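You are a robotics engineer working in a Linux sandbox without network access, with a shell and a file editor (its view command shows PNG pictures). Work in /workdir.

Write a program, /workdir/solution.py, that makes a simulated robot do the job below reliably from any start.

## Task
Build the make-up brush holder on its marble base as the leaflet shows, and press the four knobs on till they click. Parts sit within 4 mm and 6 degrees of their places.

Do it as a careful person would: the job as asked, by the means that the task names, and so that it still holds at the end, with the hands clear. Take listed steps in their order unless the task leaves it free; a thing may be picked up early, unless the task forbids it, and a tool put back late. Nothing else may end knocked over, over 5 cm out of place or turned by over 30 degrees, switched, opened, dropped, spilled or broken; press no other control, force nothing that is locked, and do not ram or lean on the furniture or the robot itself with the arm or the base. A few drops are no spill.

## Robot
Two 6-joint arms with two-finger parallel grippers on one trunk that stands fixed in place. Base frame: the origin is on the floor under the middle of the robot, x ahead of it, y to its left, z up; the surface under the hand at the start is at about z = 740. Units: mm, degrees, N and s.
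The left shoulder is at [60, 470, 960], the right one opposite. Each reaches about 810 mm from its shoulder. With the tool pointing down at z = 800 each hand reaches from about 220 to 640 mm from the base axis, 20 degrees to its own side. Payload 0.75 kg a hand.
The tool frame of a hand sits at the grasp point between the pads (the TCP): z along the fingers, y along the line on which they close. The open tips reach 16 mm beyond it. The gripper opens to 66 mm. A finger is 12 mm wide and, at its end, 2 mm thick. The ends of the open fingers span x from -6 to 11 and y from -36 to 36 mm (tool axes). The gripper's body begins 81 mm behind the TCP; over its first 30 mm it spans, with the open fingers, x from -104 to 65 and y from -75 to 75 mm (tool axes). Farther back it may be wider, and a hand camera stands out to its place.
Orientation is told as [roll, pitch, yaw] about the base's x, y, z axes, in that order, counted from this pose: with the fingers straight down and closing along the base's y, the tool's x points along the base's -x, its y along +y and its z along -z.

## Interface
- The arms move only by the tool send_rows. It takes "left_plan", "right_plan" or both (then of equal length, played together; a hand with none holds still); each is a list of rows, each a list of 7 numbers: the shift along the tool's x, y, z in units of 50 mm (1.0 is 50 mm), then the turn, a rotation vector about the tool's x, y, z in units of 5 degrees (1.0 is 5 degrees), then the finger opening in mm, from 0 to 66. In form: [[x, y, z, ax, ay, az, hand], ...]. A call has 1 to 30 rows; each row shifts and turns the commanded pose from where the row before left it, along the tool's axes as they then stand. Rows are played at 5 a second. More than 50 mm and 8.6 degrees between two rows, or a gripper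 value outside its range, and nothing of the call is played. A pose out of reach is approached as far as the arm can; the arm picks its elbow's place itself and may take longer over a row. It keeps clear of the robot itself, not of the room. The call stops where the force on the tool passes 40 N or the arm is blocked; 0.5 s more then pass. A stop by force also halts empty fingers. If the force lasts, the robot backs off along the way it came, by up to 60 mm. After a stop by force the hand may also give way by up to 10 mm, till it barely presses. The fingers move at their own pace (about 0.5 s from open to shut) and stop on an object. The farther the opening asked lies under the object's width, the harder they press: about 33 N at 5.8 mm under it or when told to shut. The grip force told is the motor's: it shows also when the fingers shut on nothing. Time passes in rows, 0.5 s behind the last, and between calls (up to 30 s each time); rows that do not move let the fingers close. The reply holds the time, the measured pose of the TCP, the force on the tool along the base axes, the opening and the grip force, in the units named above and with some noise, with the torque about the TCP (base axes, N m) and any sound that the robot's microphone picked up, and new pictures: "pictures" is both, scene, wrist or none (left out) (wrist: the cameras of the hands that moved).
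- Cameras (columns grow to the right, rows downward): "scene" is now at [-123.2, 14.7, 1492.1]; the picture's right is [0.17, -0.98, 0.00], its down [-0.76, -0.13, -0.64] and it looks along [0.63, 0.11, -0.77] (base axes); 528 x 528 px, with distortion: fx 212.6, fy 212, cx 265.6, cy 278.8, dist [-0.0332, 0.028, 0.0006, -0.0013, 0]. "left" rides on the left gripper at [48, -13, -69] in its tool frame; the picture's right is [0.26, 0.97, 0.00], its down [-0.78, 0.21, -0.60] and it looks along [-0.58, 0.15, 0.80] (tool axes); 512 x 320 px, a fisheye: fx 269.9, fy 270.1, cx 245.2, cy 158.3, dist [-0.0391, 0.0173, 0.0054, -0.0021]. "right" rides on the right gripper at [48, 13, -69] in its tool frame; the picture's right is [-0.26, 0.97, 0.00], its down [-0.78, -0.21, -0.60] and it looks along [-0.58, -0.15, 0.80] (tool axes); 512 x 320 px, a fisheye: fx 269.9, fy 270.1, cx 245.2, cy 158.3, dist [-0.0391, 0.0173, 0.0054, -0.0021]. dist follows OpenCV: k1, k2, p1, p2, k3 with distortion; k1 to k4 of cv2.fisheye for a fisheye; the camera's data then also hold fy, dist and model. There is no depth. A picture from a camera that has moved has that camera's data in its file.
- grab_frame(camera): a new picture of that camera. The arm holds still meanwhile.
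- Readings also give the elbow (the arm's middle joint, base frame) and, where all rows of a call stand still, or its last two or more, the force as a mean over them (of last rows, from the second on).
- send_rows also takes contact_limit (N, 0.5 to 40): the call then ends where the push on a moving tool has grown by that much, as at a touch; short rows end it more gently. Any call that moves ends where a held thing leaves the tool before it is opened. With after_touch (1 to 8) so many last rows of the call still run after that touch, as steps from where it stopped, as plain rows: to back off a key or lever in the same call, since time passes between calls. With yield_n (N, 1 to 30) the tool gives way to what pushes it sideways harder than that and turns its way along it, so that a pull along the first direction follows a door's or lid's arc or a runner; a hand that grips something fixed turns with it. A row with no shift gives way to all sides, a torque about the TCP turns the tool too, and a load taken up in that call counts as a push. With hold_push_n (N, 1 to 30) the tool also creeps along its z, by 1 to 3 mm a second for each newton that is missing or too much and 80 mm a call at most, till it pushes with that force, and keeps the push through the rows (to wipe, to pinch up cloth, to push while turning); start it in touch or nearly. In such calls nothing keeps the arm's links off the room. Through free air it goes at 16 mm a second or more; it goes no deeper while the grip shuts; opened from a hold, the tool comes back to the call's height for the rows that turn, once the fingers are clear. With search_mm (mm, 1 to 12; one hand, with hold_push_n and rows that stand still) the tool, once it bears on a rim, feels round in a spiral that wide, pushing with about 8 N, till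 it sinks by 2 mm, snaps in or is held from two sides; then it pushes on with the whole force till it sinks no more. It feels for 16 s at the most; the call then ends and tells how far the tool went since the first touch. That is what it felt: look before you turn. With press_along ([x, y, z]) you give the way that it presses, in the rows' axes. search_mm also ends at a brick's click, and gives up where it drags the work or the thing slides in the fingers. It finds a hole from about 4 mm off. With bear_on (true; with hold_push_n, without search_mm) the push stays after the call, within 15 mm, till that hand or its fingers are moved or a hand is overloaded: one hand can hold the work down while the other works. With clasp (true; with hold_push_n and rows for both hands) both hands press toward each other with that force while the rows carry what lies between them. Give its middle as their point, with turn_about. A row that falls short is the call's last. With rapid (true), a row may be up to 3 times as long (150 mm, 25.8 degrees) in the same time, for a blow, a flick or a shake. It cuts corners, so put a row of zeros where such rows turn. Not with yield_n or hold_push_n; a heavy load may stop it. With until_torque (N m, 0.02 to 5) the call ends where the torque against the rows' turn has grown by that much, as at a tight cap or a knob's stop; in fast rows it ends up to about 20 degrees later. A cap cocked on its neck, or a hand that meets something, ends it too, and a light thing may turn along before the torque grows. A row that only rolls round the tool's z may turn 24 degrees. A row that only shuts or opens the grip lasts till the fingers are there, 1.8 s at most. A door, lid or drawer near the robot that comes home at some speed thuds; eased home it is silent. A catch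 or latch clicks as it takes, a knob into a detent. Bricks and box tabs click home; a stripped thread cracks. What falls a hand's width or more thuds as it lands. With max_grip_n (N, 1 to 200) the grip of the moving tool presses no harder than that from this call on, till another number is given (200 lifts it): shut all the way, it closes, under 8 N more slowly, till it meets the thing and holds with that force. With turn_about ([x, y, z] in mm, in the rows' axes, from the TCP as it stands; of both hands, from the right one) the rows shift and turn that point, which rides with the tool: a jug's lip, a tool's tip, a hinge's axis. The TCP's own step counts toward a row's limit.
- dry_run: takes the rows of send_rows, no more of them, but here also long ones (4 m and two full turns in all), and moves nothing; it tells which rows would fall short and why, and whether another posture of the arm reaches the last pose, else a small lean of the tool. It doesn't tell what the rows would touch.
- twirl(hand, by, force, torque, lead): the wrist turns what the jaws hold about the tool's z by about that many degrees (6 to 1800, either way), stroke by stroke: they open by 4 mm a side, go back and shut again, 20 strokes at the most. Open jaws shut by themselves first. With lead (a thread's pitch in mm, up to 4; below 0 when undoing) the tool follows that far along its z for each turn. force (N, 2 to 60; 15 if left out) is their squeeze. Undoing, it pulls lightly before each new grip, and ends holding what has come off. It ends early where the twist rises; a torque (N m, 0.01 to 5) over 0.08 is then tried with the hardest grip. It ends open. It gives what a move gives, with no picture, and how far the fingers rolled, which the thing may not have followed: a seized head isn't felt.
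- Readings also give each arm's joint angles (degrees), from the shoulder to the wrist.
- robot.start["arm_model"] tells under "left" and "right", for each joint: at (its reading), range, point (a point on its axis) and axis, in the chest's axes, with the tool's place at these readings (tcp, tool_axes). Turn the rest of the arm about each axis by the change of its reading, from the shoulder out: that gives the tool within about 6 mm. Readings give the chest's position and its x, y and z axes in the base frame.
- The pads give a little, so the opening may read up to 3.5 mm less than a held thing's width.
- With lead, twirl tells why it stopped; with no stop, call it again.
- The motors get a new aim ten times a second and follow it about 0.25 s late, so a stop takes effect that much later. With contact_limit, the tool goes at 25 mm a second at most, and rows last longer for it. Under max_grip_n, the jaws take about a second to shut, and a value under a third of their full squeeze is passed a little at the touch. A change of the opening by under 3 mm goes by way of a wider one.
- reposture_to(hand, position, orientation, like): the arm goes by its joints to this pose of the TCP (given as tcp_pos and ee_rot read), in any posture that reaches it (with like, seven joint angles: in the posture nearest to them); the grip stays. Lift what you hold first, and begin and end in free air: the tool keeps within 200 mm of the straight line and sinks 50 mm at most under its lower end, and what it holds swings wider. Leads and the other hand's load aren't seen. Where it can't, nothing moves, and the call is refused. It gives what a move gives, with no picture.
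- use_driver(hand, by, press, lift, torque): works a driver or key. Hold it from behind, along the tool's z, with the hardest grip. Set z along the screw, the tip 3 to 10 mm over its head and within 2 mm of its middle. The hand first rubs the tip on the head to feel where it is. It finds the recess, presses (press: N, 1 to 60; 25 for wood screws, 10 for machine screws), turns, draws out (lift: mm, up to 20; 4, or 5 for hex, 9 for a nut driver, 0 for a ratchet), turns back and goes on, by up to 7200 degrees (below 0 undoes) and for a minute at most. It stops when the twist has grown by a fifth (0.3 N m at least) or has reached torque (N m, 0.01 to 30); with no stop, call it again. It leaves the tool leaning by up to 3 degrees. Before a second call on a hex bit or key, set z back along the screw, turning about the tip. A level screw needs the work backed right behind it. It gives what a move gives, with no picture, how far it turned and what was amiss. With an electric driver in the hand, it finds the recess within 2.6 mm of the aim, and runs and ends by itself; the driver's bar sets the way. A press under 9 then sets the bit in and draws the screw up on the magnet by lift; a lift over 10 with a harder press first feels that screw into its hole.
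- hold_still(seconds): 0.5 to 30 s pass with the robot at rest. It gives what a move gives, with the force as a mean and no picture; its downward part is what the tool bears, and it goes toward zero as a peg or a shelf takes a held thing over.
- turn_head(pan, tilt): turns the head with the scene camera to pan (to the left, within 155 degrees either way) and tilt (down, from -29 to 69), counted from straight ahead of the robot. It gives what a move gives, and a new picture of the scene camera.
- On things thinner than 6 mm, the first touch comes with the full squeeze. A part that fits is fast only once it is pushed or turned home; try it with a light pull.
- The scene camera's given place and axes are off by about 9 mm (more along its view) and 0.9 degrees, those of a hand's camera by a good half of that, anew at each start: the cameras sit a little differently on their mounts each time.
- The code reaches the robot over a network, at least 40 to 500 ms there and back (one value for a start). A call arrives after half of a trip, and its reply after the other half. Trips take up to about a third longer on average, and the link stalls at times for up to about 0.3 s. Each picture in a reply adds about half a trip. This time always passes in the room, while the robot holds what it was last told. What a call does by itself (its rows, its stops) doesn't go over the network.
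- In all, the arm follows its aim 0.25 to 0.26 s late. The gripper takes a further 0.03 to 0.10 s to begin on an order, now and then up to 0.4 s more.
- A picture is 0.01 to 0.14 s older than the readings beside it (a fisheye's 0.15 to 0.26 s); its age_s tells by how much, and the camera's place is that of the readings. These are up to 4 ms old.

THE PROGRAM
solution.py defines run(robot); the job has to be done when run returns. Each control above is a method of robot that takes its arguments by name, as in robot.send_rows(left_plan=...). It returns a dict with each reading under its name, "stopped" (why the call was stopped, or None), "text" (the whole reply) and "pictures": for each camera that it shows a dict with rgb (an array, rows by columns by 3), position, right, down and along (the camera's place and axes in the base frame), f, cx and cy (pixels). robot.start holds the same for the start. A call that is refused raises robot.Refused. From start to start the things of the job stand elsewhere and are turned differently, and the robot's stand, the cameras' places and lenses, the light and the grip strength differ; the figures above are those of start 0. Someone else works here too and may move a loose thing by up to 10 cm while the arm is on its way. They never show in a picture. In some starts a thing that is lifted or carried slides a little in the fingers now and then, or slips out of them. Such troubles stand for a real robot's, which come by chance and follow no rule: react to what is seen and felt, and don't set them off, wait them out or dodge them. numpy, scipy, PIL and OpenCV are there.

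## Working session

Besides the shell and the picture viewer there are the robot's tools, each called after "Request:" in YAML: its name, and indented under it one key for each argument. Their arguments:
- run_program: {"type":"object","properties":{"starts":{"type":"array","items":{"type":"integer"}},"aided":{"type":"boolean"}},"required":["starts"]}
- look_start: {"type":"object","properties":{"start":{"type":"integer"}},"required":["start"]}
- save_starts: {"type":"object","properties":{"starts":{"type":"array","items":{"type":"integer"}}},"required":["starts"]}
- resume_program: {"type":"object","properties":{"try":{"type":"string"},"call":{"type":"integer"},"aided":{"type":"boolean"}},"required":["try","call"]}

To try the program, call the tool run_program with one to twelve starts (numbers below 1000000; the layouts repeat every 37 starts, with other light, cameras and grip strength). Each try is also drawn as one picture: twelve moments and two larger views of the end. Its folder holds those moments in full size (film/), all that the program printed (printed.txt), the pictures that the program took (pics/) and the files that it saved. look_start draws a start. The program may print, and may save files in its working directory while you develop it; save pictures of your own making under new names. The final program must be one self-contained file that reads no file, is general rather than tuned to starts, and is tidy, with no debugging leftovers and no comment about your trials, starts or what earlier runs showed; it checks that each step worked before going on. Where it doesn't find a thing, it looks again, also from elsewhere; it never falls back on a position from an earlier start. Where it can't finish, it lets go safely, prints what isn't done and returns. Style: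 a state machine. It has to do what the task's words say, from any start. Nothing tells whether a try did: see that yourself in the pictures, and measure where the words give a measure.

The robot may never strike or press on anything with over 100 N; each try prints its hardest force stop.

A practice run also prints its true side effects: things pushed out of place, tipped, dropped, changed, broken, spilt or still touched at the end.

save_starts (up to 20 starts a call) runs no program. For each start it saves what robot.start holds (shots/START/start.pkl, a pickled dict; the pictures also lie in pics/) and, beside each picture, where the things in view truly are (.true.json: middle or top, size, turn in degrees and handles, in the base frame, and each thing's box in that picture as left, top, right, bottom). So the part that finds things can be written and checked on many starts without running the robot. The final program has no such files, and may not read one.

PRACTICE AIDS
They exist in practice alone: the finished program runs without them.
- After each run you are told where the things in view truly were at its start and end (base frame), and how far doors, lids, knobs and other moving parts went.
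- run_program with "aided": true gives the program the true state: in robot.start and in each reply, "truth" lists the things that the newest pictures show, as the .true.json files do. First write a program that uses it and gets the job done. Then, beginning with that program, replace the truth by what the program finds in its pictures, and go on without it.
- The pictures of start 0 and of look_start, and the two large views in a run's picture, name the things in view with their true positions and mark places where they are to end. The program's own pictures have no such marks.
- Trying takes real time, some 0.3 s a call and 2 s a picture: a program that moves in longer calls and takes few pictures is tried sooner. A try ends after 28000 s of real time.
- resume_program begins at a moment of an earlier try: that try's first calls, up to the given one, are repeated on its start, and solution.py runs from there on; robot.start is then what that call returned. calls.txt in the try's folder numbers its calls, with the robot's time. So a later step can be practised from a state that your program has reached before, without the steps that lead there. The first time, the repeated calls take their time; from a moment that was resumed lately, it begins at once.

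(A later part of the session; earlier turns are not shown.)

```bash
cd /workdir; cat src/c_filter.py src/ca_find.py
```

```text
# ---------------------------------------------------------------- what is known of the poses

class Belief:
    """A Kalman filter over the arms' errors and the poses of the cameras and the parts."""

    def __init__(self):
        self.cov = np.zeros((0, 0))
        self.members = []

    def join(self, member, size):
        start = len(self.cov)
        self.cov = np.pad(self.cov, (0, size))
        self.members.append(member)
        return slice(start, start + size)

    def forget(self, slot, sigmas):
        self.cov[slot, :] = self.cov[:, slot] = 0
        self.cov[slot, slot] = np.diag(np.square(np.asarray(sigmas, float)))

    def root(self):
        values, vectors = np.linalg.eigh((self.cov + self.cov.T) / 2)
        keep = values > 1e-9
        return vectors[:, keep] * np.sqrt(values[keep])

    def correct(self, change):
        for member in self.members:
            member.correct(change[member.slot])

    def save(self):
        return [member.local.copy() for member in self.members], self.cov.copy()

    def restore(self, saved):
        for member, local in zip(self.members, saved[0]):
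            member.local = local.copy()
        self.cov = saved[1].copy()


class Body:
    """A frame whose pose in its parent's frame is uncertain."""

    def __init__(self, belief, name, shape=None):
        self.belief, self.name, self.shape = belief, name, shape
        self.slot = belief.join(self, 6)
        self.parent, self.local, self.placed = None, np.eye(4), False

    def put(self, parent, local, sigmas):
        self.parent, self.local, self.placed = parent, local, True
        self.belief.forget(self.slot, sigmas)

    def found(self):
        return self.placed and (not isinstance(self.parent, Body) or self.parent.found())

    def loosen(self, sigmas, about=None):
        """Adds doubt along the axes of this frame, or of the world pose given."""
        A = np.eye(6) if about is None else adjoint(inverse(self.pose()) @ about)
        self.belief.cov[self.slot, self.slot] += A @ np.diag(np.square(sigmas)) @ A.T

    def fade(self, keep, sigmas):
        """Lets a small random offset drift on."""
        self.local = twist(keep * twist_of(self.local))
        self.belief.cov[self.slot, :] *= keep
        self.belief.cov[:, self.slot] *= keep
        self.loosen(np.sqrt(1 - keep ** 2) * np.asarray(sigmas))

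    def join(self, parent):
        """Goes over to another parent, staying where it is."""
        T, A = self.pose(), np.eye(len(self.belief.cov))
        A[self.slot] = adjoint(inverse(T)) @ (self.slope() - (0 if parent is None else parent.slope()))
        self.belief.cov = A @ self.belief.cov @ A.T
        self.parent, self.local = parent, T if parent is None else inverse(parent.pose()) @ T

    def correct(self, change):
        self.local = self.local @ twist(change)

    def pose(self):
        return self.local if self.parent is None else self.parent.pose() @ self.local

    def place(self):
        return self.pose()[:3, 3]

    def slope(self):
        """How the pose's twist about the world's origin depends on the filter's state."""
        A = np.zeros((6, len(self.belief.cov))) if self.parent is None else self.parent.slope()
        A[:, self.slot] += adjoint(self.pose())
        return A


class Chain:
    """An arm's kinematics; its state holds the joints' offsets and how they give under weight."""

    UPPER, FOREARM, HAND = np.array([59.6, 0.0, 300.0]), 300.0, 199.7
    LOWEST = np.array([-120, -60, 35, -130, 14, -168])
    HIGHEST = np.array([120, 66, 165, 130, 120, 168])
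    ERRORS = [0, 0, 0, 0, 0, 0, 0.02, -0.1, -0.2, -0.2]
    ERROR_SIGMAS = [1.1, 0.9, 0.9, 2.6, 1.8, 2.6, 0.05, 0.12, 0.3, 0.5]

    def __init__(self, belief, shoulder):
        self.belief, self.slot, self.shoulder = belief, belief.join(self, 10), shoulder
        self.local = np.array(self.ERRORS)
        belief.forget(self.slot, self.ERROR_SIGMAS)
        self.q, self.cache = np.zeros(6), (None, None)

    def walk(self, q):
        """The tool's pose, and the joints' points and axes, at angles q."""
        waist = turn([0, 0, q[0]])
        fore = waist @ turn([0, q[1] + q[2], 0])
        rolled = fore @ turn([0, 0, q[3]])
        R = rolled @ turn([0, q[4], 0]) @ turn([0, 0, q[5]])
        elbow = self.shoulder + waist @ turn([0, q[1], 0]) @ self.UPPER
        wrist = elbow + self.FOREARM * fore[:, 2]
        points = np.array([self.shoulder, self.shoulder, elbow, wrist, wrist, wrist])
        axes = np.array([UP, waist[:, 1], waist[:, 1], fore[:, 2], rolled[:, 1], R[:, 2]])
        return frame(wrist + self.HAND * R[:, 2], R), points, axes

    def forward(self, q):
        return self.walk(q)[0]

    def solve(self, T):
        """The angles that give pose T with the elbow up; a stretched arm if it is too far."""
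        x, y, h = T[:3, 3] - self.HAND * T[:3, 2] - self.shoulder
        a, b, r = norm(self.UPPER), self.FOREARM, np.hypot(x, y)
        crook = np.arctan2(self.UPPER[0], self.UPPER[2])
        bend = np.arccos(np.clip((r * r + h * h - a * a - b * b) / (2 * a * b), -1, 1))
        lift = np.arctan2(r, h) - np.arctan2(b * np.sin(bend), a + b * np.cos(bend))
        q = np.degrees([np.arctan2(y, x), lift - crook, bend + crook])
        M = (turn([0, 0, q[0]]) @ turn([0, q[1] + q[2], 0])).T @ T[:3, :3]
        wrist = [np.arctan2(M[1, 2], M[0, 2]), np.arccos(np.clip(M[2, 2], -1, 1)), np.arctan2(M[2, 1], -M[2, 0])]
        return np.r_[q, np.degrees(wrist)]

    def allows(self, q):
        return bool((q > self.LOWEST).all() and (q < self.HIGHEST).all())

    def jacobian(self, q, point):
        _, points, axes = self.walk(q)
        return np.r_[np.cross(axes, point - points).T * RAD, axes.T]

    def loads(self, q):
        """The rough torques of the arm's weight on the four joints that bear it."""
        T, points, axes = self.walk(q)
        arms = np.array([points[2], points[3], apply(T, (-8, 0, -110))]) - points[1:5, None]
        masses = np.array([(0.55, 0.6, 0.85), (0, 0.6, 0.85), (0, 0, 0.85), (0, 0, 0.85)])
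        moment = (arms * masses[..., None]).sum(1)
        return (moment[:, 0] * axes[1:5, 1] - moment[:, 1] * axes[1:5, 0]) * 0.00981

    def error(self, q):
        """True angles less read angles."""
        return self.local[:6] + np.r_[0, self.local[6:] * self.loads(q), 0]

    def correct(self, change):
        self.local = self.local + change

    def pose(self):
        key = self.q.tobytes() + self.local.tobytes()
        if self.cache[0] != key:
            self.cache = key, self.forward(self.q + self.error(self.q))
        return self.cache[1]

    def slope(self):
        J = self.jacobian(self.q + self.error(self.q), np.zeros(3))
        A = np.zeros((6, len(self.belief.cov)))
        A[:, self.slot] = np.c_[J, J[:, 1:5] * self.loads(self.q)]
        return A


def blocked(eye, points, bodies):
    """Tells which points lie behind a part."""
    result = np.zeros(len(points), bool)
    for body in bodies if len(points) else ():
        into = inverse(body.pose())
        origin = apply(into, eye)
        ray = apply(into, points) - origin + 1e-9
        boxes = np.array(body.shape.boxes, float)
        a, b = (boxes[:, None, 0] + 0.2 - origin) / ray, (boxes[:, None, 1] - 0.2 - origin) / ray
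        enter, leave = np.minimum(a, b).max(-1), np.maximum(a, b).min(-1)
        result |= ((enter < leave) & (enter < 1) & (leave > 0)).any(0)
    return result


class View:
    """One picture, and the fit of the parts' edges to it."""

    PIXEL_SIGMA = 0.4

    def __init__(self, pic, camera, bodies, hulls):
        self.pic, self.camera, self.bodies, self.belief = pic, camera, bodies, camera.belief
        self.image = cv2.GaussianBlur(pic["rgb"].astype(np.float32), (0, 0), 0.6)
        self.rng = np.random.default_rng(0)
        self.hidden = np.zeros(self.image.shape[:2], np.uint8)
        for hull in hulls:
            self.cover(hull)
        self.hidden[cv2.blur(pic["rgb"].max(-1), (3, 3)) < 7] = 1
        self.hidden = cv2.dilate(self.hidden, np.ones((7, 7), np.uint8))
        self.support = self.exposed = 0.0

    def pixels(self, points):
        return project(self.pic, apply(inverse(self.camera.pose()), points))

    def cover(self, hull):
        """Marks the pixels behind a convex piece of a hand."""
        P = apply(inverse(self.camera.pose()), hull)
        cloud = np.concatenate([(P[:, None] * t + P[None] * (1 - t)).reshape(-1, 3) for t in (0.15, 0.3, 0.5, 1)])
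        cloud = cloud[cloud[:, 2] > 0.15 * np.linalg.norm(cloud, axis=1)]
        if len(cloud) > 2:
            flat = cv2.convexHull((cloud[:, :2] / cloud[:, 2:]).astype(np.float32))[:, 0]
            ends = unit(np.c_[flat, np.ones(len(flat))])
            t = np.linspace(0, 1, 6)[None, :, None]
            rim = (ends[:, None] * (1 - t) + np.roll(ends, -1, 0)[:, None] * t).reshape(-1, 3)
            cv2.fillPoly(self.hidden, [np.round(project(self.pic, rim)).astype(np.int32)], 1)

    def edges(self, bodies):
        """The visible edge points of the bodies: pixel, normal, contrast, share and slope."""
        C = self.camera.pose()
        rows = []
        for k, body in enumerate(bodies):
            T = body.pose()
            r = body.shape.seen_from(apply(inverse(T), C[:3, 3]))
            R = T[:3, :3].T
            rows.append(np.c_[apply(T, r[:, :3]), r[:, 3:6] @ R, r[:, 6:9] @ R, r[:, 9:], np.full(len(r), k)])
        r = np.concatenate(rows)
        r = r[unit(r[:, :3] - C[:3, 3]) @ C[:3, 2] > 0.3]
        uv = self.pixels(r[:, :3])
        inside = ((uv > 3) & (uv < np.array(self.hidden.shape[::-1]) - 4)).all(1)
        r, uv = r[inside], uv[inside]
        keep = (self.hidden[uv[:, 1].astype(int), uv[:, 0].astype(int)] == 0) & ~blocked(C[:3, 3], r[:, :3], self.bodies)
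        r, uv = r[keep], uv[keep]
        rate = np.stack([self.pixels(r[:, :3] + 0.05 * e) - uv for e in np.eye(3)], -1) / 0.05
        along = np.einsum("nij,nj->ni", rate, r[:, 3:6])
        normal = unit(np.c_[-along[:, 1], along[:, 0]])
        pull = np.einsum("ni,nij->nj", normal, rate)
        sign = np.where((pull * r[:, 6:9]).sum(1) < 0, -1.0, 1.0)[:, None]
        normal, pull = normal * sign, pull * sign
        spacing = np.linalg.norm(along, axis=1) * r[:, 13]
        share = r[:, 12] * np.clip(spacing / 1.5, 0.1, 1) * self.clearness(uv, normal, spacing, r[:, 14] > 0)
        lever = np.c_[pull, np.cross(r[:, :3], pull) * RAD]
        slope, owner, own = np.zeros((len(r), len(self.belief.cov))), r[:, 15].astype(int), self.camera.slope()
        for k, body in enumerate(bodies):
            slope[owner == k] = lever[owner == k] @ (body.slope() - own)
        keep = share > 0
        return uv[keep], normal[keep], r[keep, 9:12], share[keep], slope[keep]

    @staticmethod
    def clearness(uv, normal, spacing, rim):
        """Less trust for edge points with a parallel edge right beside them."""
        uv, normal = uv.astype(np.float32), normal.astype(np.float32)
        tangent = np.c_[-normal[:, 1], normal[:, 0]]
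        across = abs(normal @ uv.T - (normal * uv).sum(1)[:, None])
        along = abs(tangent @ uv.T - (tangent * uv).sum(1)[:, None])
        near = (across < 2.8) & (along < 0.6 * spacing[None]) & (abs(normal @ normal.T) > 0.9)
        np.fill_diagonal(near, False)
        return np.where(near.any(1), np.where(rim, 0.35, 0.1), 1.0)

    def peaks(self, uv, normal, contrast, reach):
        """Offsets and merits of the strongest steps in colour along each normal."""
        steps = np.arange(-reach - 1.5, reach + 1.51, 0.5)
        line = uv[:, None] + normal[:, None] * steps[None, :, None]
        side = np.c_[-normal[:, 1], normal[:, 0]][:, None]
        profile = sum(sample(self.image, line + side * k) for k in (-1.5, 0, 1.5)) / 3
        change = profile[:, 3:] - profile[:, :-3]
        change = (change[:, 1:] + change[:, :-1]) / 2
        size = np.linalg.norm(change, axis=-1)
        relative = change / (profile[:, 2:-2] + 18)
        plain = np.sqrt(np.square(relative).mean(-1))
        fitting = (relative * contrast[:, None]).sum(-1)
        strength = np.where(fitting > -0.25 * plain, 0.7 * plain + np.maximum(fitting, 0), 0.25 * plain)
        strength[sample(self.hidden, line[:, 2:-2], True, 1) > 0] = 0
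        a, b, c = size[:, :-2], size[:, 1:-1], size[:, 2:]
        merit = np.square(strength[:, 1:-1])
        merit = merit / (merit + 0.09 ** 2) * ((b >= a) & (b > c))
        offset = steps[3:-3] + 0.25 * (a - c) / np.minimum(a - 2 * b + c, -1e-6)
        best = np.argsort(-merit, axis=1)[:, :int(3 + reach / 3)]
        return np.take_along_axis(offset, best, 1), np.take_along_axis(merit, best, 1)

    def settle(self, z, B, base, share, offset, merit, widths):
        """Lets the edges slide into the nearest peaks; gives state, information and matches."""
        for width in widths:
            miss = offset - (B @ z - base)[:, None]
            near = merit * np.exp(-0.5 * np.square(miss / width))
            total = near.sum(1)
            weight = share * total / (total + 0.25) / max(self.PIXEL_SIGMA, 0.6 * width) ** 2
            pull = (near * miss).sum(1) / (total + 1e-9)
            information = np.eye(len(z)) + B.T @ (B * weight[:, None])
            z = z + np.linalg.solve(information, B.T @ (weight * pull) - z)
        return z, information, near.max(1)

    def search(self, B, share, offset, merit, reach):
        """The state, among many drawn from the prior, whose edges best meet the peaks."""
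        scale = np.sqrt(np.square(B).sum(1).mean())
        widths = [w for w in (4.0, 2.6, 1.7, 1.1) if w < 0.5 * scale] + [0.9, 0.9]
        grid = np.arange(-reach, reach + 0.1, 0.5)
        table = (merit[..., None] * np.exp(-0.5 * np.square((offset[..., None] - grid) / widths[0]))).max(1)
        table = ((table - table.mean(1, keepdims=True)) * share[:, None]).astype(np.float32)
        table[:, [0, -1]] = 0
        draws = self.rng.normal(0, 1.3, (int(np.clip(400 * scale, 300, 5000)), B.shape[1]))
        draws[:, 8:] *= 0.4
        draws[0] = 0
        cells = np.clip(((draws @ B.T).astype(np.float32) + reach) * 2 + 0.5, 0, len(grid) - 1).astype(np.int32)
        scores = table[np.arange(len(B)), cells].sum(1) - 0.05 * np.square(draws[:, :8]).sum(1)
        results = []
        for k in [0, *np.argsort(-scores)[:int(np.clip(4 * scale, 6, 24))]]:
            z, _, match = self.settle(draws[k], B, 0.0, share, offset, merit, np.repeat(widths, 2))
            results.append((share @ match - 0.12 * z @ z, z))
        return max(results, key=lambda result: result[0])[1]

    def fit(self, bodies, need=0.4, least=3.0):
        """Updates the belief from the bodies' edges; False, and no change, if they are not there."""
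        saved, root = self.belief.save(), self.belief.root()
        uv, normal, contrast, share, slope = self.edges(bodies)
        self.support, self.exposed = 0.0, share.sum()
        if share.sum() < least:
            return False
        B = slope @ root
        reach = int(np.clip(3.5 * np.sqrt(np.square(B).sum(1)).max(), 4, 45))
        _, values, modes = np.linalg.svd(B, full_matrices=False)
        modes = modes[:max(1, int((values > 0.05 * np.sqrt(len(B))).sum()))].T
        few = slice(None, None, 1 + len(B) // 700)
        found = self.peaks(uv[few], normal[few], contrast[few], reach)
        z = modes @ self.search((B @ modes)[few], share[few] * few.step, *found, reach)
        self.belief.correct(root @ z)
        for widths in ((1.6, 1.6, 1.2, 1.0), (1.0, 0.8, 0.7, 0.7, 0.7)):
            uv, normal, contrast, share, slope = self.edges(bodies)
            if share.sum() < least:
                self.belief.restore(saved)
                return False
            B = slope @ root
            new, information, match = self.settle(z, B, B @ z, share, *self.peaks(uv, normal, contrast, 4), widths)
            self.belief.correct(root @ (new - z))
            z = new
        self.support, self.exposed = share @ match / share.sum(), share.sum()
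        if self.support < need or norm(z) > 7.5:
            self.belief.restore(saved)
            return False
        self.belief.cov = root @ np.linalg.solve(information, root.T)
        return True


def confirm(views, body, doubts, about=None, shifts=()):
    """Fits a body with ever more doubt, and then shifted, until it matches well.

    False if it is not there, None if it is hidden.
    """
    belief = body.belief
    start, best, most, exposed = belief.save(), None, 0.0, 0.0
    trials = [(doubt, np.eye(4)) for doubt in doubts] + [(doubts[-1], shift) for shift in shifts]
    for level, (doubt, shift) in enumerate(trials):
        belief.restore(start)
        body.local = body.local @ shift
        body.loosen(doubt, about)
        fitted = [view for view in views if view.fit([body], need=0.4 if level else 0.3)]
        matched = sum(view.support * view.exposed for view in fitted)
        exposed = exposed if level else max(view.exposed for view in views)
        if best is None or matched > 1.2 * most + 1.2:
            best, most = belief.save(), matched
        if exposed < 3 or matched > 0.52 * sum(view.exposed for view in views):
            break
    belief.restore(best)
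    return True if most > 0 else False if exposed > 5 else None


# ---------------------------------------------------------------- finding things by their colours

TABLE_CELLS = np.dstack([*np.meshgrid(np.arange(150, 800, 8.0), np.arange(-600, 600, 8.0)), np.full((150, 82), TABLE_Z)])


def ramp(x, zero, one):
    return np.clip((x - zero) / (one - zero), 0, 1)


class Colours:
    """A picture's pixels sorted by colour, reckoned from the table's wood as that camera shows it."""

    def __init__(self, view, woods):
        self.view = view
        logs = np.log(cv2.GaussianBlur(view.image, (0, 0), 0.7) + 6)
        if view.camera not in woods:
            uv = view.pixels(TABLE_CELLS[20:-20, 20:-12])
            woods[view.camera] = np.median(sample(logs, uv)[sample(view.hidden, uv, True, 1) == 0], 0)
        red, light, blue = np.moveaxis(logs - woods[view.camera], -1, 0)
        red, blue = red - light, blue - light
        grey = ramp(abs(red + 0.18), 0.17, 0.09) * ramp(blue, 0.08, 0.17)
        maps = [ramp(blue, -0.12, -0.26), ramp(red, 0.0, 0.1) * ramp(blue, 0.08, 0.17), ramp(red, -0.26, -0.4), grey,
                grey * ramp(light, -0.1, 0.2), ramp(np.hypot(red, blue), 0.12, 0.08) * ramp(light, -0.6, -0.4)]
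        self.maps = np.dstack(maps) * (view.hidden == 0)[..., None]
        self.smooth = np.dstack([cv2.GaussianBlur(m, (0, 0), 1.3) for m in maps])

    def read(self, points, tints):
        """How much each point shows its colour, and whether it is in the picture."""
        u, v = np.moveaxis(np.round(self.view.pixels(points)).astype(int), -1, 0)
        rows, columns = self.view.hidden.shape
        inside = (u >= 0) & (u < columns) & (v >= 0) & (v < rows)
        u, v = u * inside, v * inside
        return self.smooth[v, u, tints], inside & (self.view.hidden[v, u] == 0)

    def score(self, dots, places):
        """From 0 to 1, how well the dots match at each place (x, y, yaw)."""
        xy = places[:, :1] + 1j * places[:, 1:2] + np.exp(1j * RAD * places[:, 2:]) * (dots[:, 0] + 1j * dots[:, 1])
        points = np.stack([xy.real, xy.imag, np.broadcast_to(dots[:, 2], xy.shape)], -1)
        values, seen = self.read(points, dots[:, 3].astype(int))
        weights = dots[:, 4]
        match = np.where(seen, values, np.where(weights > 0, 0.45, 0.25)) @ weights
        return match / weights[weights > 0].sum()

    def shows(self, body):
        """False if the picture has another colour where the body should be."""
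        dots = body.shape.dots[body.shape.dots[:, 4] > 0]
        points = apply(body.pose(), dots[:, :3])
        values, seen = self.read(points, np.where(dots[:, 3] == PALE, GREY, dots[:, 3]).astype(int))
        seen &= ~blocked(self.view.camera.place(), points, [b for b in self.view.bodies if b is not body])
        return seen.sum() < 2 or values[seen].mean() > 0.3

    def seeds(self, dots, count):
        """Random places that put one of the dots on a pixel of its colour."""
        rng, C, places = self.view.rng, self.view.camera.pose(), [np.zeros((0, 3))]
        marks = dots[dots[:, 4] > 0]
        for tint in np.unique(marks[:, 3]):
            pixels = np.argwhere(self.maps[..., int(tint)] > 0.5)[:, ::-1]
            if len(pixels):
                dot = rng.choice(marks[marks[:, 3] == tint], count)
                ray = rays(self.view.pic, rng.choice(pixels, count)) @ C[:3, :3].T
                hit = C[:3, 3] + ray * ((dot[:, 2] - C[2, 3]) / np.minimum(ray[:, 2], -0.01))[:, None]
                yaw = rng.uniform(-180, 180, count)
                xy = hit[:, 0] + 1j * hit[:, 1] - np.exp(1j * RAD * yaw) * (dot[:, 0] + 1j * dot[:, 1])
                places.append(np.c_[xy.real, xy.imag, yaw])
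        return np.concatenate(places)

    def spot(self, dots, allowed, least):
        """The distinct places (x, y, yaw) at which the dots match, best first."""
        places = self.seeds(dots, 16000)
        places = places[(abs(places[:, :2] - (520, 0)) < (380, 640)).all(1)]
        places = (places if allowed is None else places[allowed(places)])[:12000]
        places = distinct(places[np.argsort(-self.score(dots, places))][:1500], 12.0, 60)
        if not len(places):
            return places
        for width in (8.0, 6.0, 4.0, 3.0, 2.0, 1.0):
            tried = places[:, None] + self.view.rng.normal(0, width, (16, 3)) * (1, 1, 0.7) * (np.arange(16) > 0)[:, None]
            scores = self.score(dots, tried.reshape(-1, 3)).reshape(-1, 16)
            places, best = tried[np.arange(len(places)), scores.argmax(1)], scores.max(1)
        return distinct(places[np.argsort(-best)][:(best > least).sum()], 16.0, 12)

    def knobs(self, shape):
        """The places (x, y) of small pale things with no pale thing beside them."""
        return self.spot(shape.dots + (0, 0, TABLE_Z + 3, 0, 0), None, 0.88)[:, :2]

    def table(self):
        """Points of bare table."""
        values, seen = self.read(TABLE_CELLS, WOOD)
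        bare = cv2.morphologyEx((seen & (values > 0.7)).astype(np.uint8), cv2.MORPH_OPEN, np.ones((5, 5), np.uint8))
        return TABLE_CELLS[bare > 0][:, :2]


def distinct(places, apart, most):
    kept = []
    while len(places) and len(kept) < most:
        kept.append(places[0])
        places = places[np.linalg.norm(places[:, :2] - places[0, :2], axis=1) > apart]
    return np.reshape(kept, (-1, 3))


def locate(colours, body, members, height=0.0, allowed=None):
    """Finds a thing that stands on the table by its colours, then by the edges of it and of what it holds."""
    view, belief = colours.view, body.belief
    pieces = [(body.shape.dots, np.eye(4))] + [(member.shape.dots, member.local) for member in members]
    dots = np.concatenate([np.c_[apply(raised(TABLE_Z + height) @ T, d[:, :3]), d[:, 3:]] for d, T in pieces])
    edged = [piece for piece in (body, *members) if len(piece.shape.rows)]
    before, saved = (body.parent, body.placed, view.bodies), belief.save()
    view.bodies = list({*view.bodies, body, *members})
    for x, y, yaw in colours.spot(dots, allowed, 0.6)[:4]:
        body.put(None, frame((x, y, TABLE_Z + height), yaw=yaw), [4, 4, 0.4, 0.15, 0.15, 2.5])
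        if view.fit(edged, need=0.42, least=0.25 * body_share(edged)):
            return True
        belief.restore(saved)
    body.parent, body.placed, view.bodies = before
    return False


def body_share(bodies):
    """The weight of edges that a clear view of the bodies would give."""
    return sum(0.4 * body.shape.rows[:, 18].sum() for body in bodies)
```

```bash
cd /workdir; cat src/d_hand.py src/e_plan.py src/f_parts.py
```

```text
# ---------------------------------------------------------------- the arms

class Trouble(Exception):
    """A step did not work."""


def between(A, B, step, angle):
    """Evenly spaced poses from A (left out) to B."""
    v = gap(A, B)
    count = int(max(1, np.ceil(norm(v[:3]) / step), np.ceil(norm(v[3:]) / angle)))
    return [nudged(A, v * k / count) for k in range(1, count + 1)]


class Hand:
    """One arm: its estimated true pose, and moves that allow for its sag and friction."""

    MOUNTS = {"left": frame([48, -13, -69], turn([-31.14, -23.97, 72.46])),
              "right": frame([48, 13, -69], turn([-25.67, -33.36, 100.8]))}
    MOUNT_SIGMAS = [2.7, 2.7, 7.0, 0.3, 0.35, 0.3]
    PLAY = [0.45, 0.45, 0.5, 0.12, 0.12, 0.08]
    STIFFNESS = np.array([50, 265, 227, 10, 37, 10]) * RAD

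    def __init__(self, rig, side):
        self.rig, self.side, self.sign = rig, side, 1 if side == "left" else -1
        shoulder = np.array(rig.robot.start["chest position"]) + (60, 470 * self.sign, 0)
        self.chain = Chain(rig.belief, shoulder)
        self.tool, self.camera = Body(rig.belief, "tool"), Body(rig.belief, "camera")
        self.tool.put(self.chain, np.eye(4), self.PLAY)
        self.camera.put(self.tool, self.MOUNTS[side], self.MOUNT_SIGMAS)
        self.reading = self.aim = read_pose(rig.robot.start, side)
        self.opening, self.load, self.fell_short, self.calibrated = 66.0, None, False, False
        self.read(rig.robot.start)

    def read(self, reply):
        reading = read_pose(reply, self.side)
        moved = gap(self.reading, reading)
        self.tool.fade(np.exp(-norm(moved[:3]) / 150 - norm(moved[3:]) / 30 - 0.002), self.PLAY)
        self.reading, self.chain.q = reading, self.chain.solve(reading)
        self.width, self.force = reply[self.side + "_width"], np.array(reply[self.side + "_ft_force"])

    def pose(self):
        return self.tool.pose()

    def angles(self, T):
        """What the joints read when the tool truly stands at T."""
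        q = self.chain.solve(T @ inverse(self.tool.local))
        return q - self.chain.error(q)

    def aim_for(self, q, step, push):
        """The command that brings the joints, by the given step, to q and pushes there with a force."""
        loads = self.chain.loads(q)
        sag = np.array([0, 0.15 * loads[0], 0.1 * loads[1], 0, 0, 0])
        friction = np.array([0.08, 0.11 * abs(loads[0]), 0.45, 0.12, 0.15, 0.18])
        torque = push @ self.chain.jacobian(q, self.chain.forward(q)[:3, 3])[:3] / RAD / 1000
        strain = torque / self.STIFFNESS
        return self.chain.forward(q - sag + np.tanh((step + strain) / 0.08) * friction + strain)

    def rows_to(self, aim):
        rows = []
        for T in between(self.aim, aim, 45.0, 8.0):
            v = gap(self.aim, T).reshape(2, 3) @ self.aim[:3, :3]
            rows.append([*(v[0] / 50).tolist(), *(v[1] / 5).tolist(), float(self.opening)])
            self.aim = T
        return rows

    def send(self, rows, **options):
        for first in range(0, len(rows), 30):
            plan = {self.side + "_plan": rows[first:first + 30]}
            reply = self.rig.call("send_rows", pictures="none", **plan, **options)
            if reply["stopped"]:
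                self.aim = self.reading
                raise Trouble(f"the {self.side} arm was stopped: {reply['stopped']}")
            self.fell_short |= "out of reach" in reply["text"]
            if self.load and not self.holds(self.load.kind):
                raise Trouble(f"the {self.load.name} slipped")

    def holds(self, kind):
        return abs(self.width - kind.width) < (1.2 if kind.width < 5 else 2.5)

    def rows_for(self, angles, push):
        rows, last = [], self.chain.q
        for q, force in zip(angles, np.broadcast_to(push, (len(angles), 3))):
            rows += self.rows_to(self.aim_for(q, q - last, force))
            last = q
        return rows

    def can_play(self, angles):
        """Asks the robot whether the way is clear of its own body."""
        aim = self.aim
        rows = self.rows_for(angles[::-1][::1 + len(angles) // 14][::-1], np.zeros(3))
        self.aim = aim
        return "every row is in reach" in self.rig.robot.dry_run(**{self.side + "_plan": rows[:30]})["text"]

    def play(self, angles, push=(0, 0, 0), free=True):
        """Takes the joints through the given readings, one a row; in free air it learns from the miss."""
        self.fell_short = False
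        self.send(self.rows_for(angles, push))
        miss = self.chain.q - angles[-1]
        if self.fell_short:
            self.aim = self.aim_for(self.chain.q, np.zeros(6), np.zeros(3))
        elif free:
            gain = np.clip(abs(miss).max() / 1.5, 0.35, 0.9)
            self.aim = self.chain.forward(self.chain.solve(self.aim) + gain * miss)

    def glide(self, *poses, step=15.0, **options):
        """Moves in straight lines through true poses."""
        path = [self.pose()]
        for T in poses:
            path += between(path[-1], T, step, step / 3)
        self.play([self.angles(T) for T in path[1:]], **options)

    def settle(self, goal, tip=(0, 0, 0), slack=(0.7, 1.5), tries=6):
        """Corrects until a point of the tool is at its place, sideways and in height."""
        for _ in range(tries):
            miss = apply(goal, tip) - apply(self.pose(), tip)
            if norm(miss[:2]) < slack[0] and abs(miss[2]) < slack[1] and norm(gap(self.pose(), goal)[3:]) < 0.7:
                return
            self.glide(goal)

    def grip(self, opening, rows=2):
        self.opening = opening
        self.send([[0.0] * 6 + [float(opening)]] * rows)

    def jump(self, T):
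        """Goes to a pose in free air by the robot's own planner, which also fixes the command."""
        angles = Rotation.from_matrix(T[:3, :3] @ DOWN).as_euler("xyz", degrees=True)
        self.rig.call("reposture_to", hand=self.side, position=T[:3, 3].tolist(), orientation=angles.tolist())
        self.aim = T


class Rig:
    """The robot with its cameras, and the things that it knows of."""

    def __init__(self, robot):
        self.robot, self.belief, self.things, self.sounds, self.woods = robot, Belief(), [], "", {}
        self.left, self.right = self.hands = Hand(self, "left"), Hand(self, "right")
        self.add("deck", DECK).put(None, np.eye(4), np.zeros(6))

    def call(self, name, **arguments):
        reply = getattr(self.robot, name)(**arguments)
        for hand in self.hands:
            hand.read(reply)
        self.sounds += f" {reply.get('heard') or ''}"
        return reply

    def other(self, hand):
        return self.right if hand is self.left else self.left

    def add(self, name, shape):
        self.things.append(Body(self.belief, name, shape))
        return self.things[-1]

    def obstacles(self, *but):
        return [thing for thing in self.things if thing.found() and thing not in but]

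    def hulls(self, viewer=None, fingers=True):
        hulls = []
        for hand in self.hands:
            own = hand is viewer
            pieces = list(BODY_HULLS[:3] if own else BODY_HULLS)
            pieces += finger_hulls(hand.width) if fingers or not own else []
            hulls += [apply(hand.pose(), piece) for piece in pieces]
        return hulls

    def pictures(self, *hands):
        plans = {hand.side + "_plan": [[0.0] * 6 + [float(hand.opening)]] for hand in hands}
        pictures = self.call("send_rows", pictures="wrist", **plans)["pictures"]
        return [pictures[hand.side] for hand in hands]

    def look(self, *hands):
        """The views from the hands' cameras, taken at rest."""
        return [View(pic, hand.camera, self.obstacles(), self.hulls(hand)) for hand, pic in zip(hands, self.pictures(*hands))]

    def calibrate(self, hand):
        """Finds how the camera sits on its mount from the outline of the open fingers."""
        pic, = self.pictures(hand)
        hand.tool.shape = fingers_shape(hand.width)
        hand.calibrated = View(pic, hand.camera, [], self.hulls(hand, fingers=False)).fit([hand.tool], need=0.6)


# ---------------------------------------------------------------- finding room for the arms

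def cloud_of(hulls, spacing):
    """Points spread over the edges and diagonals of convex pieces."""
    points = [np.linspace(a, b, int(norm(b - a) / spacing) + 2)
              for hull in map(np.array, hulls) for k, a in enumerate(hull) for b in hull[:k]]
    points = np.concatenate(points)
    return points[np.unique(np.round(points / (0.7 * spacing)), axis=0, return_index=True)[1]]


def corners_of(low, high):
    return np.array([(x, y, z) for x in (low[0], high[0]) for y in (low[1], high[1]) for z in (low[2], high[2])])


BODY_CLOUD = cloud_of(BODY_HULLS, 22.0)
FINGER_CLOUD = np.r_[cloud_of(FINGER_HULLS[:1], 7.0), cloud_of(FINGER_HULLS[1:], 16.0)]


def hand_cloud(width):
    finger = FINGER_CLOUD + (0, width / 2, 0)
    return np.r_[finger, finger * (1, -1, 1), BODY_CLOUD]


def clearance(points, things, enough=40.0):
    """The least distance from the points to the things."""
    least, low, high = enough, points.min(0) - enough, points.max(0) + enough
    for thing in things:
        T, boxes = thing.pose(), np.array(thing.shape.boxes, float)
        span = apply(T, corners_of(boxes[:, 0].min(0), boxes[:, 1].max(0)))
        near = points[((points > span.min(0) - least) & (points < span.max(0) + least)).all(1)]
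        if len(near):
            P = apply(inverse(T), near)
            outside = np.maximum(boxes[:, None, 0] - P, P - boxes[:, None, 1])
            depth = np.minimum(outside.max(-1), 0)
            least = min(least, (np.linalg.norm(np.maximum(outside, 0), axis=-1) + depth).min())
    return least


def arm_spheres(hand, T):
    """Centres and radii of balls that hold the forearm and the hand."""
    _, joints, _ = hand.chain.walk(hand.chain.solve(T))
    on_hand = np.array([(0, 0, -160, 42), (0, 0, -110, 45), (0, -50, -95, 36), (0, 50, -95, 36), (-72, 0, -108, 48),
                        (45, 0, -78, 38), (0, -30, -50, 38), (0, 30, -50, 38), (0, -22, -5, 26), (0, 22, -5, 26)])
    forearm = np.c_[np.linspace(joints[2], joints[3], 7), np.full(7, 50.0)]
    return np.r_[forearm, np.c_[apply(T, on_hand[:, :3]), on_hand[:, 3]]]


def arm_gap(first, second):
    apart = np.linalg.norm(first[:, None, :3] - second[None, :, :3], axis=-1)
    return (apart - first[:, None, 3] - second[None, :, 3]).min()


def ease(hand, T):
    """How many degrees the arm has to spare at this pose; below 0 it is out of reach."""
    q = hand.angles(T)
    return min((q - hand.chain.LOWEST).min(), (hand.chain.HIGHEST - q).min())


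def room(hand, T, width, things, load=None):
    """The clearance that the hand, and its load, have at this pose."""
    points = hand_cloud(width)
    if load is not None:
        points = np.r_[points, apply(load.local, load.shape.cloud())]
    points = apply(T, points)
    return min(clearance(points, things), points[:, 2].min() - TABLE_Z + 4)


def route(hand, goal):
    """Joint readings that lead to a true pose, over or round what is in the way; None if there are none."""
    rig, chain = hand.rig, hand.chain
    other, things = rig.other(hand), rig.obstacles(hand.load)
    spheres = arm_spheres(other, other.pose())
    start, end = chain.q, hand.angles(goal)
    distance = gap(hand.pose(), goal)
    count = int(max(2, norm(distance[:3]) / 22, abs(end - start).max() / 6))

    def margin(q):
        T = chain.forward(q + chain.error(q))
        return min(room(hand, T, hand.width, things, hand.load), arm_gap(arm_spheres(hand, T), spheres))

    ends = margin(start), margin(end)
    for rise, pull in ((0, 0), (40, 0), (40, 50), (90, 0), (90, 50), (90, 110), (150, 60), (150, 130), (220, 160)):
        steps = count + int(norm([rise, pull]) / 14)
        path = []
        for t in np.linspace(0, 1, steps + 1)[1:]:
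            T = chain.forward(start + (3 - 2 * t) * t * t * (end - start))
            inward = unit((chain.shoulder - T[:3, 3]) * (1, 1, 0))
            q = chain.solve(shifted(T, min(1, 4 * t, 4 - 4 * t) * (rise * UP + pull * inward)))
            wanted = min(22.0, ends[0] - 1 + 60 * t, ends[1] - 1 + 60 * (1 - t))
            if q[2] < min(chain.LOWEST[2], start[2], end[2]) - 1 or q[4] < 8 or margin(q) < wanted:
                break
            path.append(q)
        if len(path) == steps and hand.can_play(path):
            return path
    return None


def travel(hand, goal):
    """Takes the hand through free air to a true pose; the other arm gives way if it has to."""
    path, other = route(hand, goal), hand.rig.other(hand)
    if not path and other.load is None and norm(other.pose()[:2, 3] - other.chain.shoulder[:2]) > 300:
        rest(other)
        path = route(hand, goal)
    if not path:
        raise Trouble(f"no free way for the {hand.side} arm")
    hand.play(path)


def sight_pose(hand, target, heading, tilt, distance, off_axis=42.0):
    """The tool's pose from which its camera sees the target between the open fingers."""
    R, eye = hand_axes(heading, tilt), hand.camera.local[:3, 3]
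    line = unit(np.array([-np.sin(off_axis * RAD), -eye[1] / 110, np.cos(off_axis * RAD)]))
    return frame(target - R @ (eye + distance * line), R)


def lookouts(hand, points, distance, pitch, avoid=(), merit=None):
    """Poses from which the hand's camera sees the points, clear of the other arm's poses; best first."""
    rig, target = hand.rig, np.mean(points, 0)
    other, things = rig.other(hand), rig.obstacles(hand.load)
    taken = [arm_spheres(other, T) for T in (other.pose(), *avoid)]
    outward, options = bearing(target - hand.chain.shoulder), []
    for swing in range(-105, 106, 15):
        for steeper in (-10, 0, 10, 20, 32):
            for farther in (0, 30, 70, 120, 200):
                view = 90 - pitch - steeper
                off_axis = min(42.0, max(view + 5, 25))
                T = sight_pose(hand, target, outward + swing, view - off_axis, distance + farther, off_axis)
                eye = (T @ hand.camera.local)[:3, 3]
                score = -abs(steeper) / 20 - farther / 50 - abs(swing) / 200 + (merit(eye) if merit else 0)
                options.append((norm(gap(hand.pose(), T)[:3]) / 400 - score, len(options), T, eye))
    heapq.heapify(options)
    while options:
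        cost, index, T, eye = heapq.heappop(options)
        if eye is None:
            if min(arm_gap(arm_spheres(hand, T), spheres) for spheres in taken) > 25:
                if room(hand, T, 66.0, things, hand.load) > 25:
                    yield T
        elif ease(hand, T) > 3:
            heapq.heappush(options, (cost + 4 * blocked(eye, points, things).mean(), index, T, None))


def go_look(hand, points, distance, pitch, avoid=(), merit=None):
    """Takes the hand, wide open, to where it sees the points."""
    for T in itertools.islice(lookouts(hand, np.reshape(points, (-1, 3)), distance, pitch, avoid, merit), 0, 12, 2):
        if norm(gap(hand.pose(), T)[:3]) < 8 and norm(gap(hand.pose(), T)[3:]) < 3:
            return
        path = route(hand, T)
        if path:
            hand.opening = 66.0
            hand.play(path)
            return
    raise Trouble(f"no place from which the {hand.side} hand can look")


def rest_pose(hand):
    return frame(hand.chain.shoulder + (240, -130 * hand.sign, 60), hand_axes(-15 * hand.sign))


def rest(hand):
    """Draws the hand back to its own side."""
    travel(hand, rest_pose(hand))


def backed(T, distance):
    return T @ raised(-distance)


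def let_go(hand, distance=45.0):
    """Takes the strain off the arm, opens the fingers a little and draws them back."""
    hand.load = None
    hand.glide(hand.pose(), free=False)
    hand.grip(min(66.0, max(hand.opening, hand.width + 12)))
    hand.glide(backed(hand.pose(), distance), step=7, free=False)


# ---------------------------------------------------------------- the parts and how they are held

QUARTERS = (0, 90, 180, 270)
TILTS = (0, 15, 25, 32, 39, 46)
POST_TOP = POST_BODY - SOCKET_DEPTH
PIN_LENGTH = POST_HEIGHT - POST_BODY


class Kind:
    """A sort of part.

    width is what the fingers read on it, entry the length of its way into the seat and slack how
    high it may stand there. Grasps are pairs of a cost and the tool's pose in the part's frame.
    """

    def __init__(self, name, shape, width, entry, slack, grasps):
        self.name, self.shape, self.width, self.entry, self.slack = name, shape, width, entry, slack
        self.opening = 22.0 if width < 5 else 32.0
        self.grasps = sorted(grasps, key=lambda option: option[0])


class Part(Body):
    def __init__(self, rig, kind):
        super().__init__(rig.belief, kind.name, kind.shape)
        self.kind, self.seat, self.home = kind, None, None
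        rig.things.append(self)

    def stow(self, holder, local, sigmas):
        self.home = holder, local, sigmas
        self.put(*self.home)


def pinch(point, heading, tilt, pad=(4, 0, 16)):
    """The tool's pose with a point of its pads, by default the tip, at the given point."""
    return frame(point, hand_axes(heading, tilt)) @ frame(-np.array(pad))


def plate_grasps(height, offset):
    return [(0.2 * abs(tilt), frame(yaw=yaw) @ pinch((-offset, 0, height - 19), 0, tilt))
            for yaw in (0, 180) for tilt in (0, -12, 12, -24, 24)]


POST_GRASPS = [(0.15 * tilt + 0.05 * (z - 70), pinch((0, 0, z), yaw, tilt, (3, 0, 7)))
               for yaw in QUARTERS for tilt in TILTS for z in (70, 82)]
FRAME_GRASPS = [(0.15 * tilt, frame(yaw=yaw) @ pinch((0, 45.5 * side, -3), 0, tilt, (5, 0, 16)))
                for yaw in QUARTERS for side in (-1, 1) for tilt in TILTS]
KNOB_GRASPS = [(0.15 * tilt, pinch((0, 0, 3.5 + tilt / 30), yaw, tilt, (3, 0, 15)))
               for yaw in range(0, 360, 20) for tilt in TILTS]
BASE_GRASPS = [(0.3 * tilt, frame(yaw=yaw) @ pinch((56.1, y, -6), heading, tilt))
               for yaw in QUARTERS for y in (-PITCH, PITCH) for heading in (-90, 90) for tilt in (0, 12, 24)]

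BASE = Kind("marble base", base_shape(), 7.4, 0, 0, BASE_GRASPS)
WHITE = Kind("white divider", plate_shape(DIVIDER_SIZE, OFF_WHITE, GREY, (40, 80)), 2.0, 4, 2.3, plate_grasps(80, 19))
TEAL = Kind("teal divider", plate_shape(DIVIDER_SIZE, OFF_TEAL, GREEN, (0, 40)), 2.0, 80, 2.3, plate_grasps(80, 19))
POST = Kind("post", post_shape(), 15.2, SOCKET_DEPTH, 4.0, POST_GRASPS)
PANE = Kind("pink pane", plate_shape(PANE_SIZE, OFF_PINK, PINK), 2.0, 100, 4.0, plate_grasps(83, 18))
FRAME = Kind("top frame", frame_shape(), 16.4, PIN_LENGTH, 3.5, FRAME_GRASPS)
KNOB = Kind("knob", knob_shape(), 16.6, 10, 3.5, KNOB_GRASPS)


def plan_move(hand, part, seats):
    """The best score, grasp and number of a seat (a world pose) for taking the part to one of the seats."""
    kind, things, best = part.kind, hand.rig.obstacles(part), (-np.inf, None, None)
    for cost, grasp in kind.grasps:
        G = part.pose() @ grasp
        spare = min(ease(hand, G), ease(hand, shifted(G, 60 * UP)) + 5, 18)
        if spare < 0 or 6 + 0.6 * spare - cost < best[0]:
            continue
        free = min(6, *(room(hand, backed(G, back), kind.opening, things) for back in (0, 25, 50)))
        for index, seat in enumerate(seats):
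            X = seat @ grasp
            both = min(spare, ease(hand, X), ease(hand, shifted(X, (kind.entry + 12) * UP)) + 3)
            score = 0.6 * both - cost - abs(hand.angles(X)[5]) / 60
            if both > 0 and score + free > best[0]:
                least = min(free, room(hand, X, kind.width + 10, things))
                if least > -0.5 and score + least > best[0]:
                    best = score + least, grasp, index
    return best


def sight(hand, part, doubt):
    """Checks with the hand's camera that the part is still there, and finds just where."""
    view, = hand.rig.look(hand)
    level = np.array([1, 1, 0.3, 0.5, 0.5, 0.6]) if part.kind is not KNOB else np.array([1, 1, 0.3, 0, 0, 0])
    if not confirm([view], part, [doubt * level, 4 * level]) or not Colours(view, hand.rig.woods).shows(part):
        raise Trouble(f"the {part.name} is not where it was")


def reach_for(hand, part, grasp, opening, near):
    """Brings the open fingers round the part, with a look from afar and one from near."""
    hand.opening = opening + 14
    travel(hand, backed(part.pose() @ grasp, 60))
    sight(hand, part, 1.0)
    hand.opening = opening
    hand.glide(backed(part.pose() @ grasp, near))
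    sight(hand, part, 0.3)
    hand.settle(backed(part.pose() @ grasp, near), slack=(near / 15, 2.5))
    hand.glide(part.pose() @ grasp, step=near / 4)


def close_on(hand, part):
    hand.grip(0, 3)
    if not hand.holds(part.kind):
        raise Trouble(f"the fingers missed the {part.name}")
    hand.load = part


def pick(hand, part, grasp):
    """Takes the part and lifts it clear."""
    reach_for(hand, part, grasp, part.kind.opening, 28)
    hand.settle(part.pose() @ grasp, slack=(1.2, 1.5), tries=2)
    close_on(hand, part)
    offset = twist_of(inverse(hand.pose()) @ part.pose() @ grasp) * (1, 0, 1, 0, part.kind is not KNOB, 0)
    part.put(hand.tool, twist(offset) @ inverse(grasp), np.zeros(6))
    part.loosen([0.8, 0.25, 0.8, 0.6, 1.5, 0.6], about=hand.pose())
    start = hand.pose()
    hand.play([hand.angles(shifted(start, z * UP)) for z in (3, 7, 12, 18, 26, 36, 45)], free=False)


def set_down(hand, T):
    """Stands the load at a pose and leaves it there."""
    part = hand.load
    travel(hand, shifted(T, 25 * UP) @ inverse(part.local))
    hand.settle(shifted(T, 25 * UP) @ inverse(part.local))
    hand.glide(shifted(T, -2.5 * UP) @ inverse(part.local), step=4, free=False)
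    part.put(None, shifted(part.pose(), (T[2, 3] - part.place()[2]) * UP), [2, 2, 0.5, 0.1, 0.1, 1])
    let_go(hand)
```

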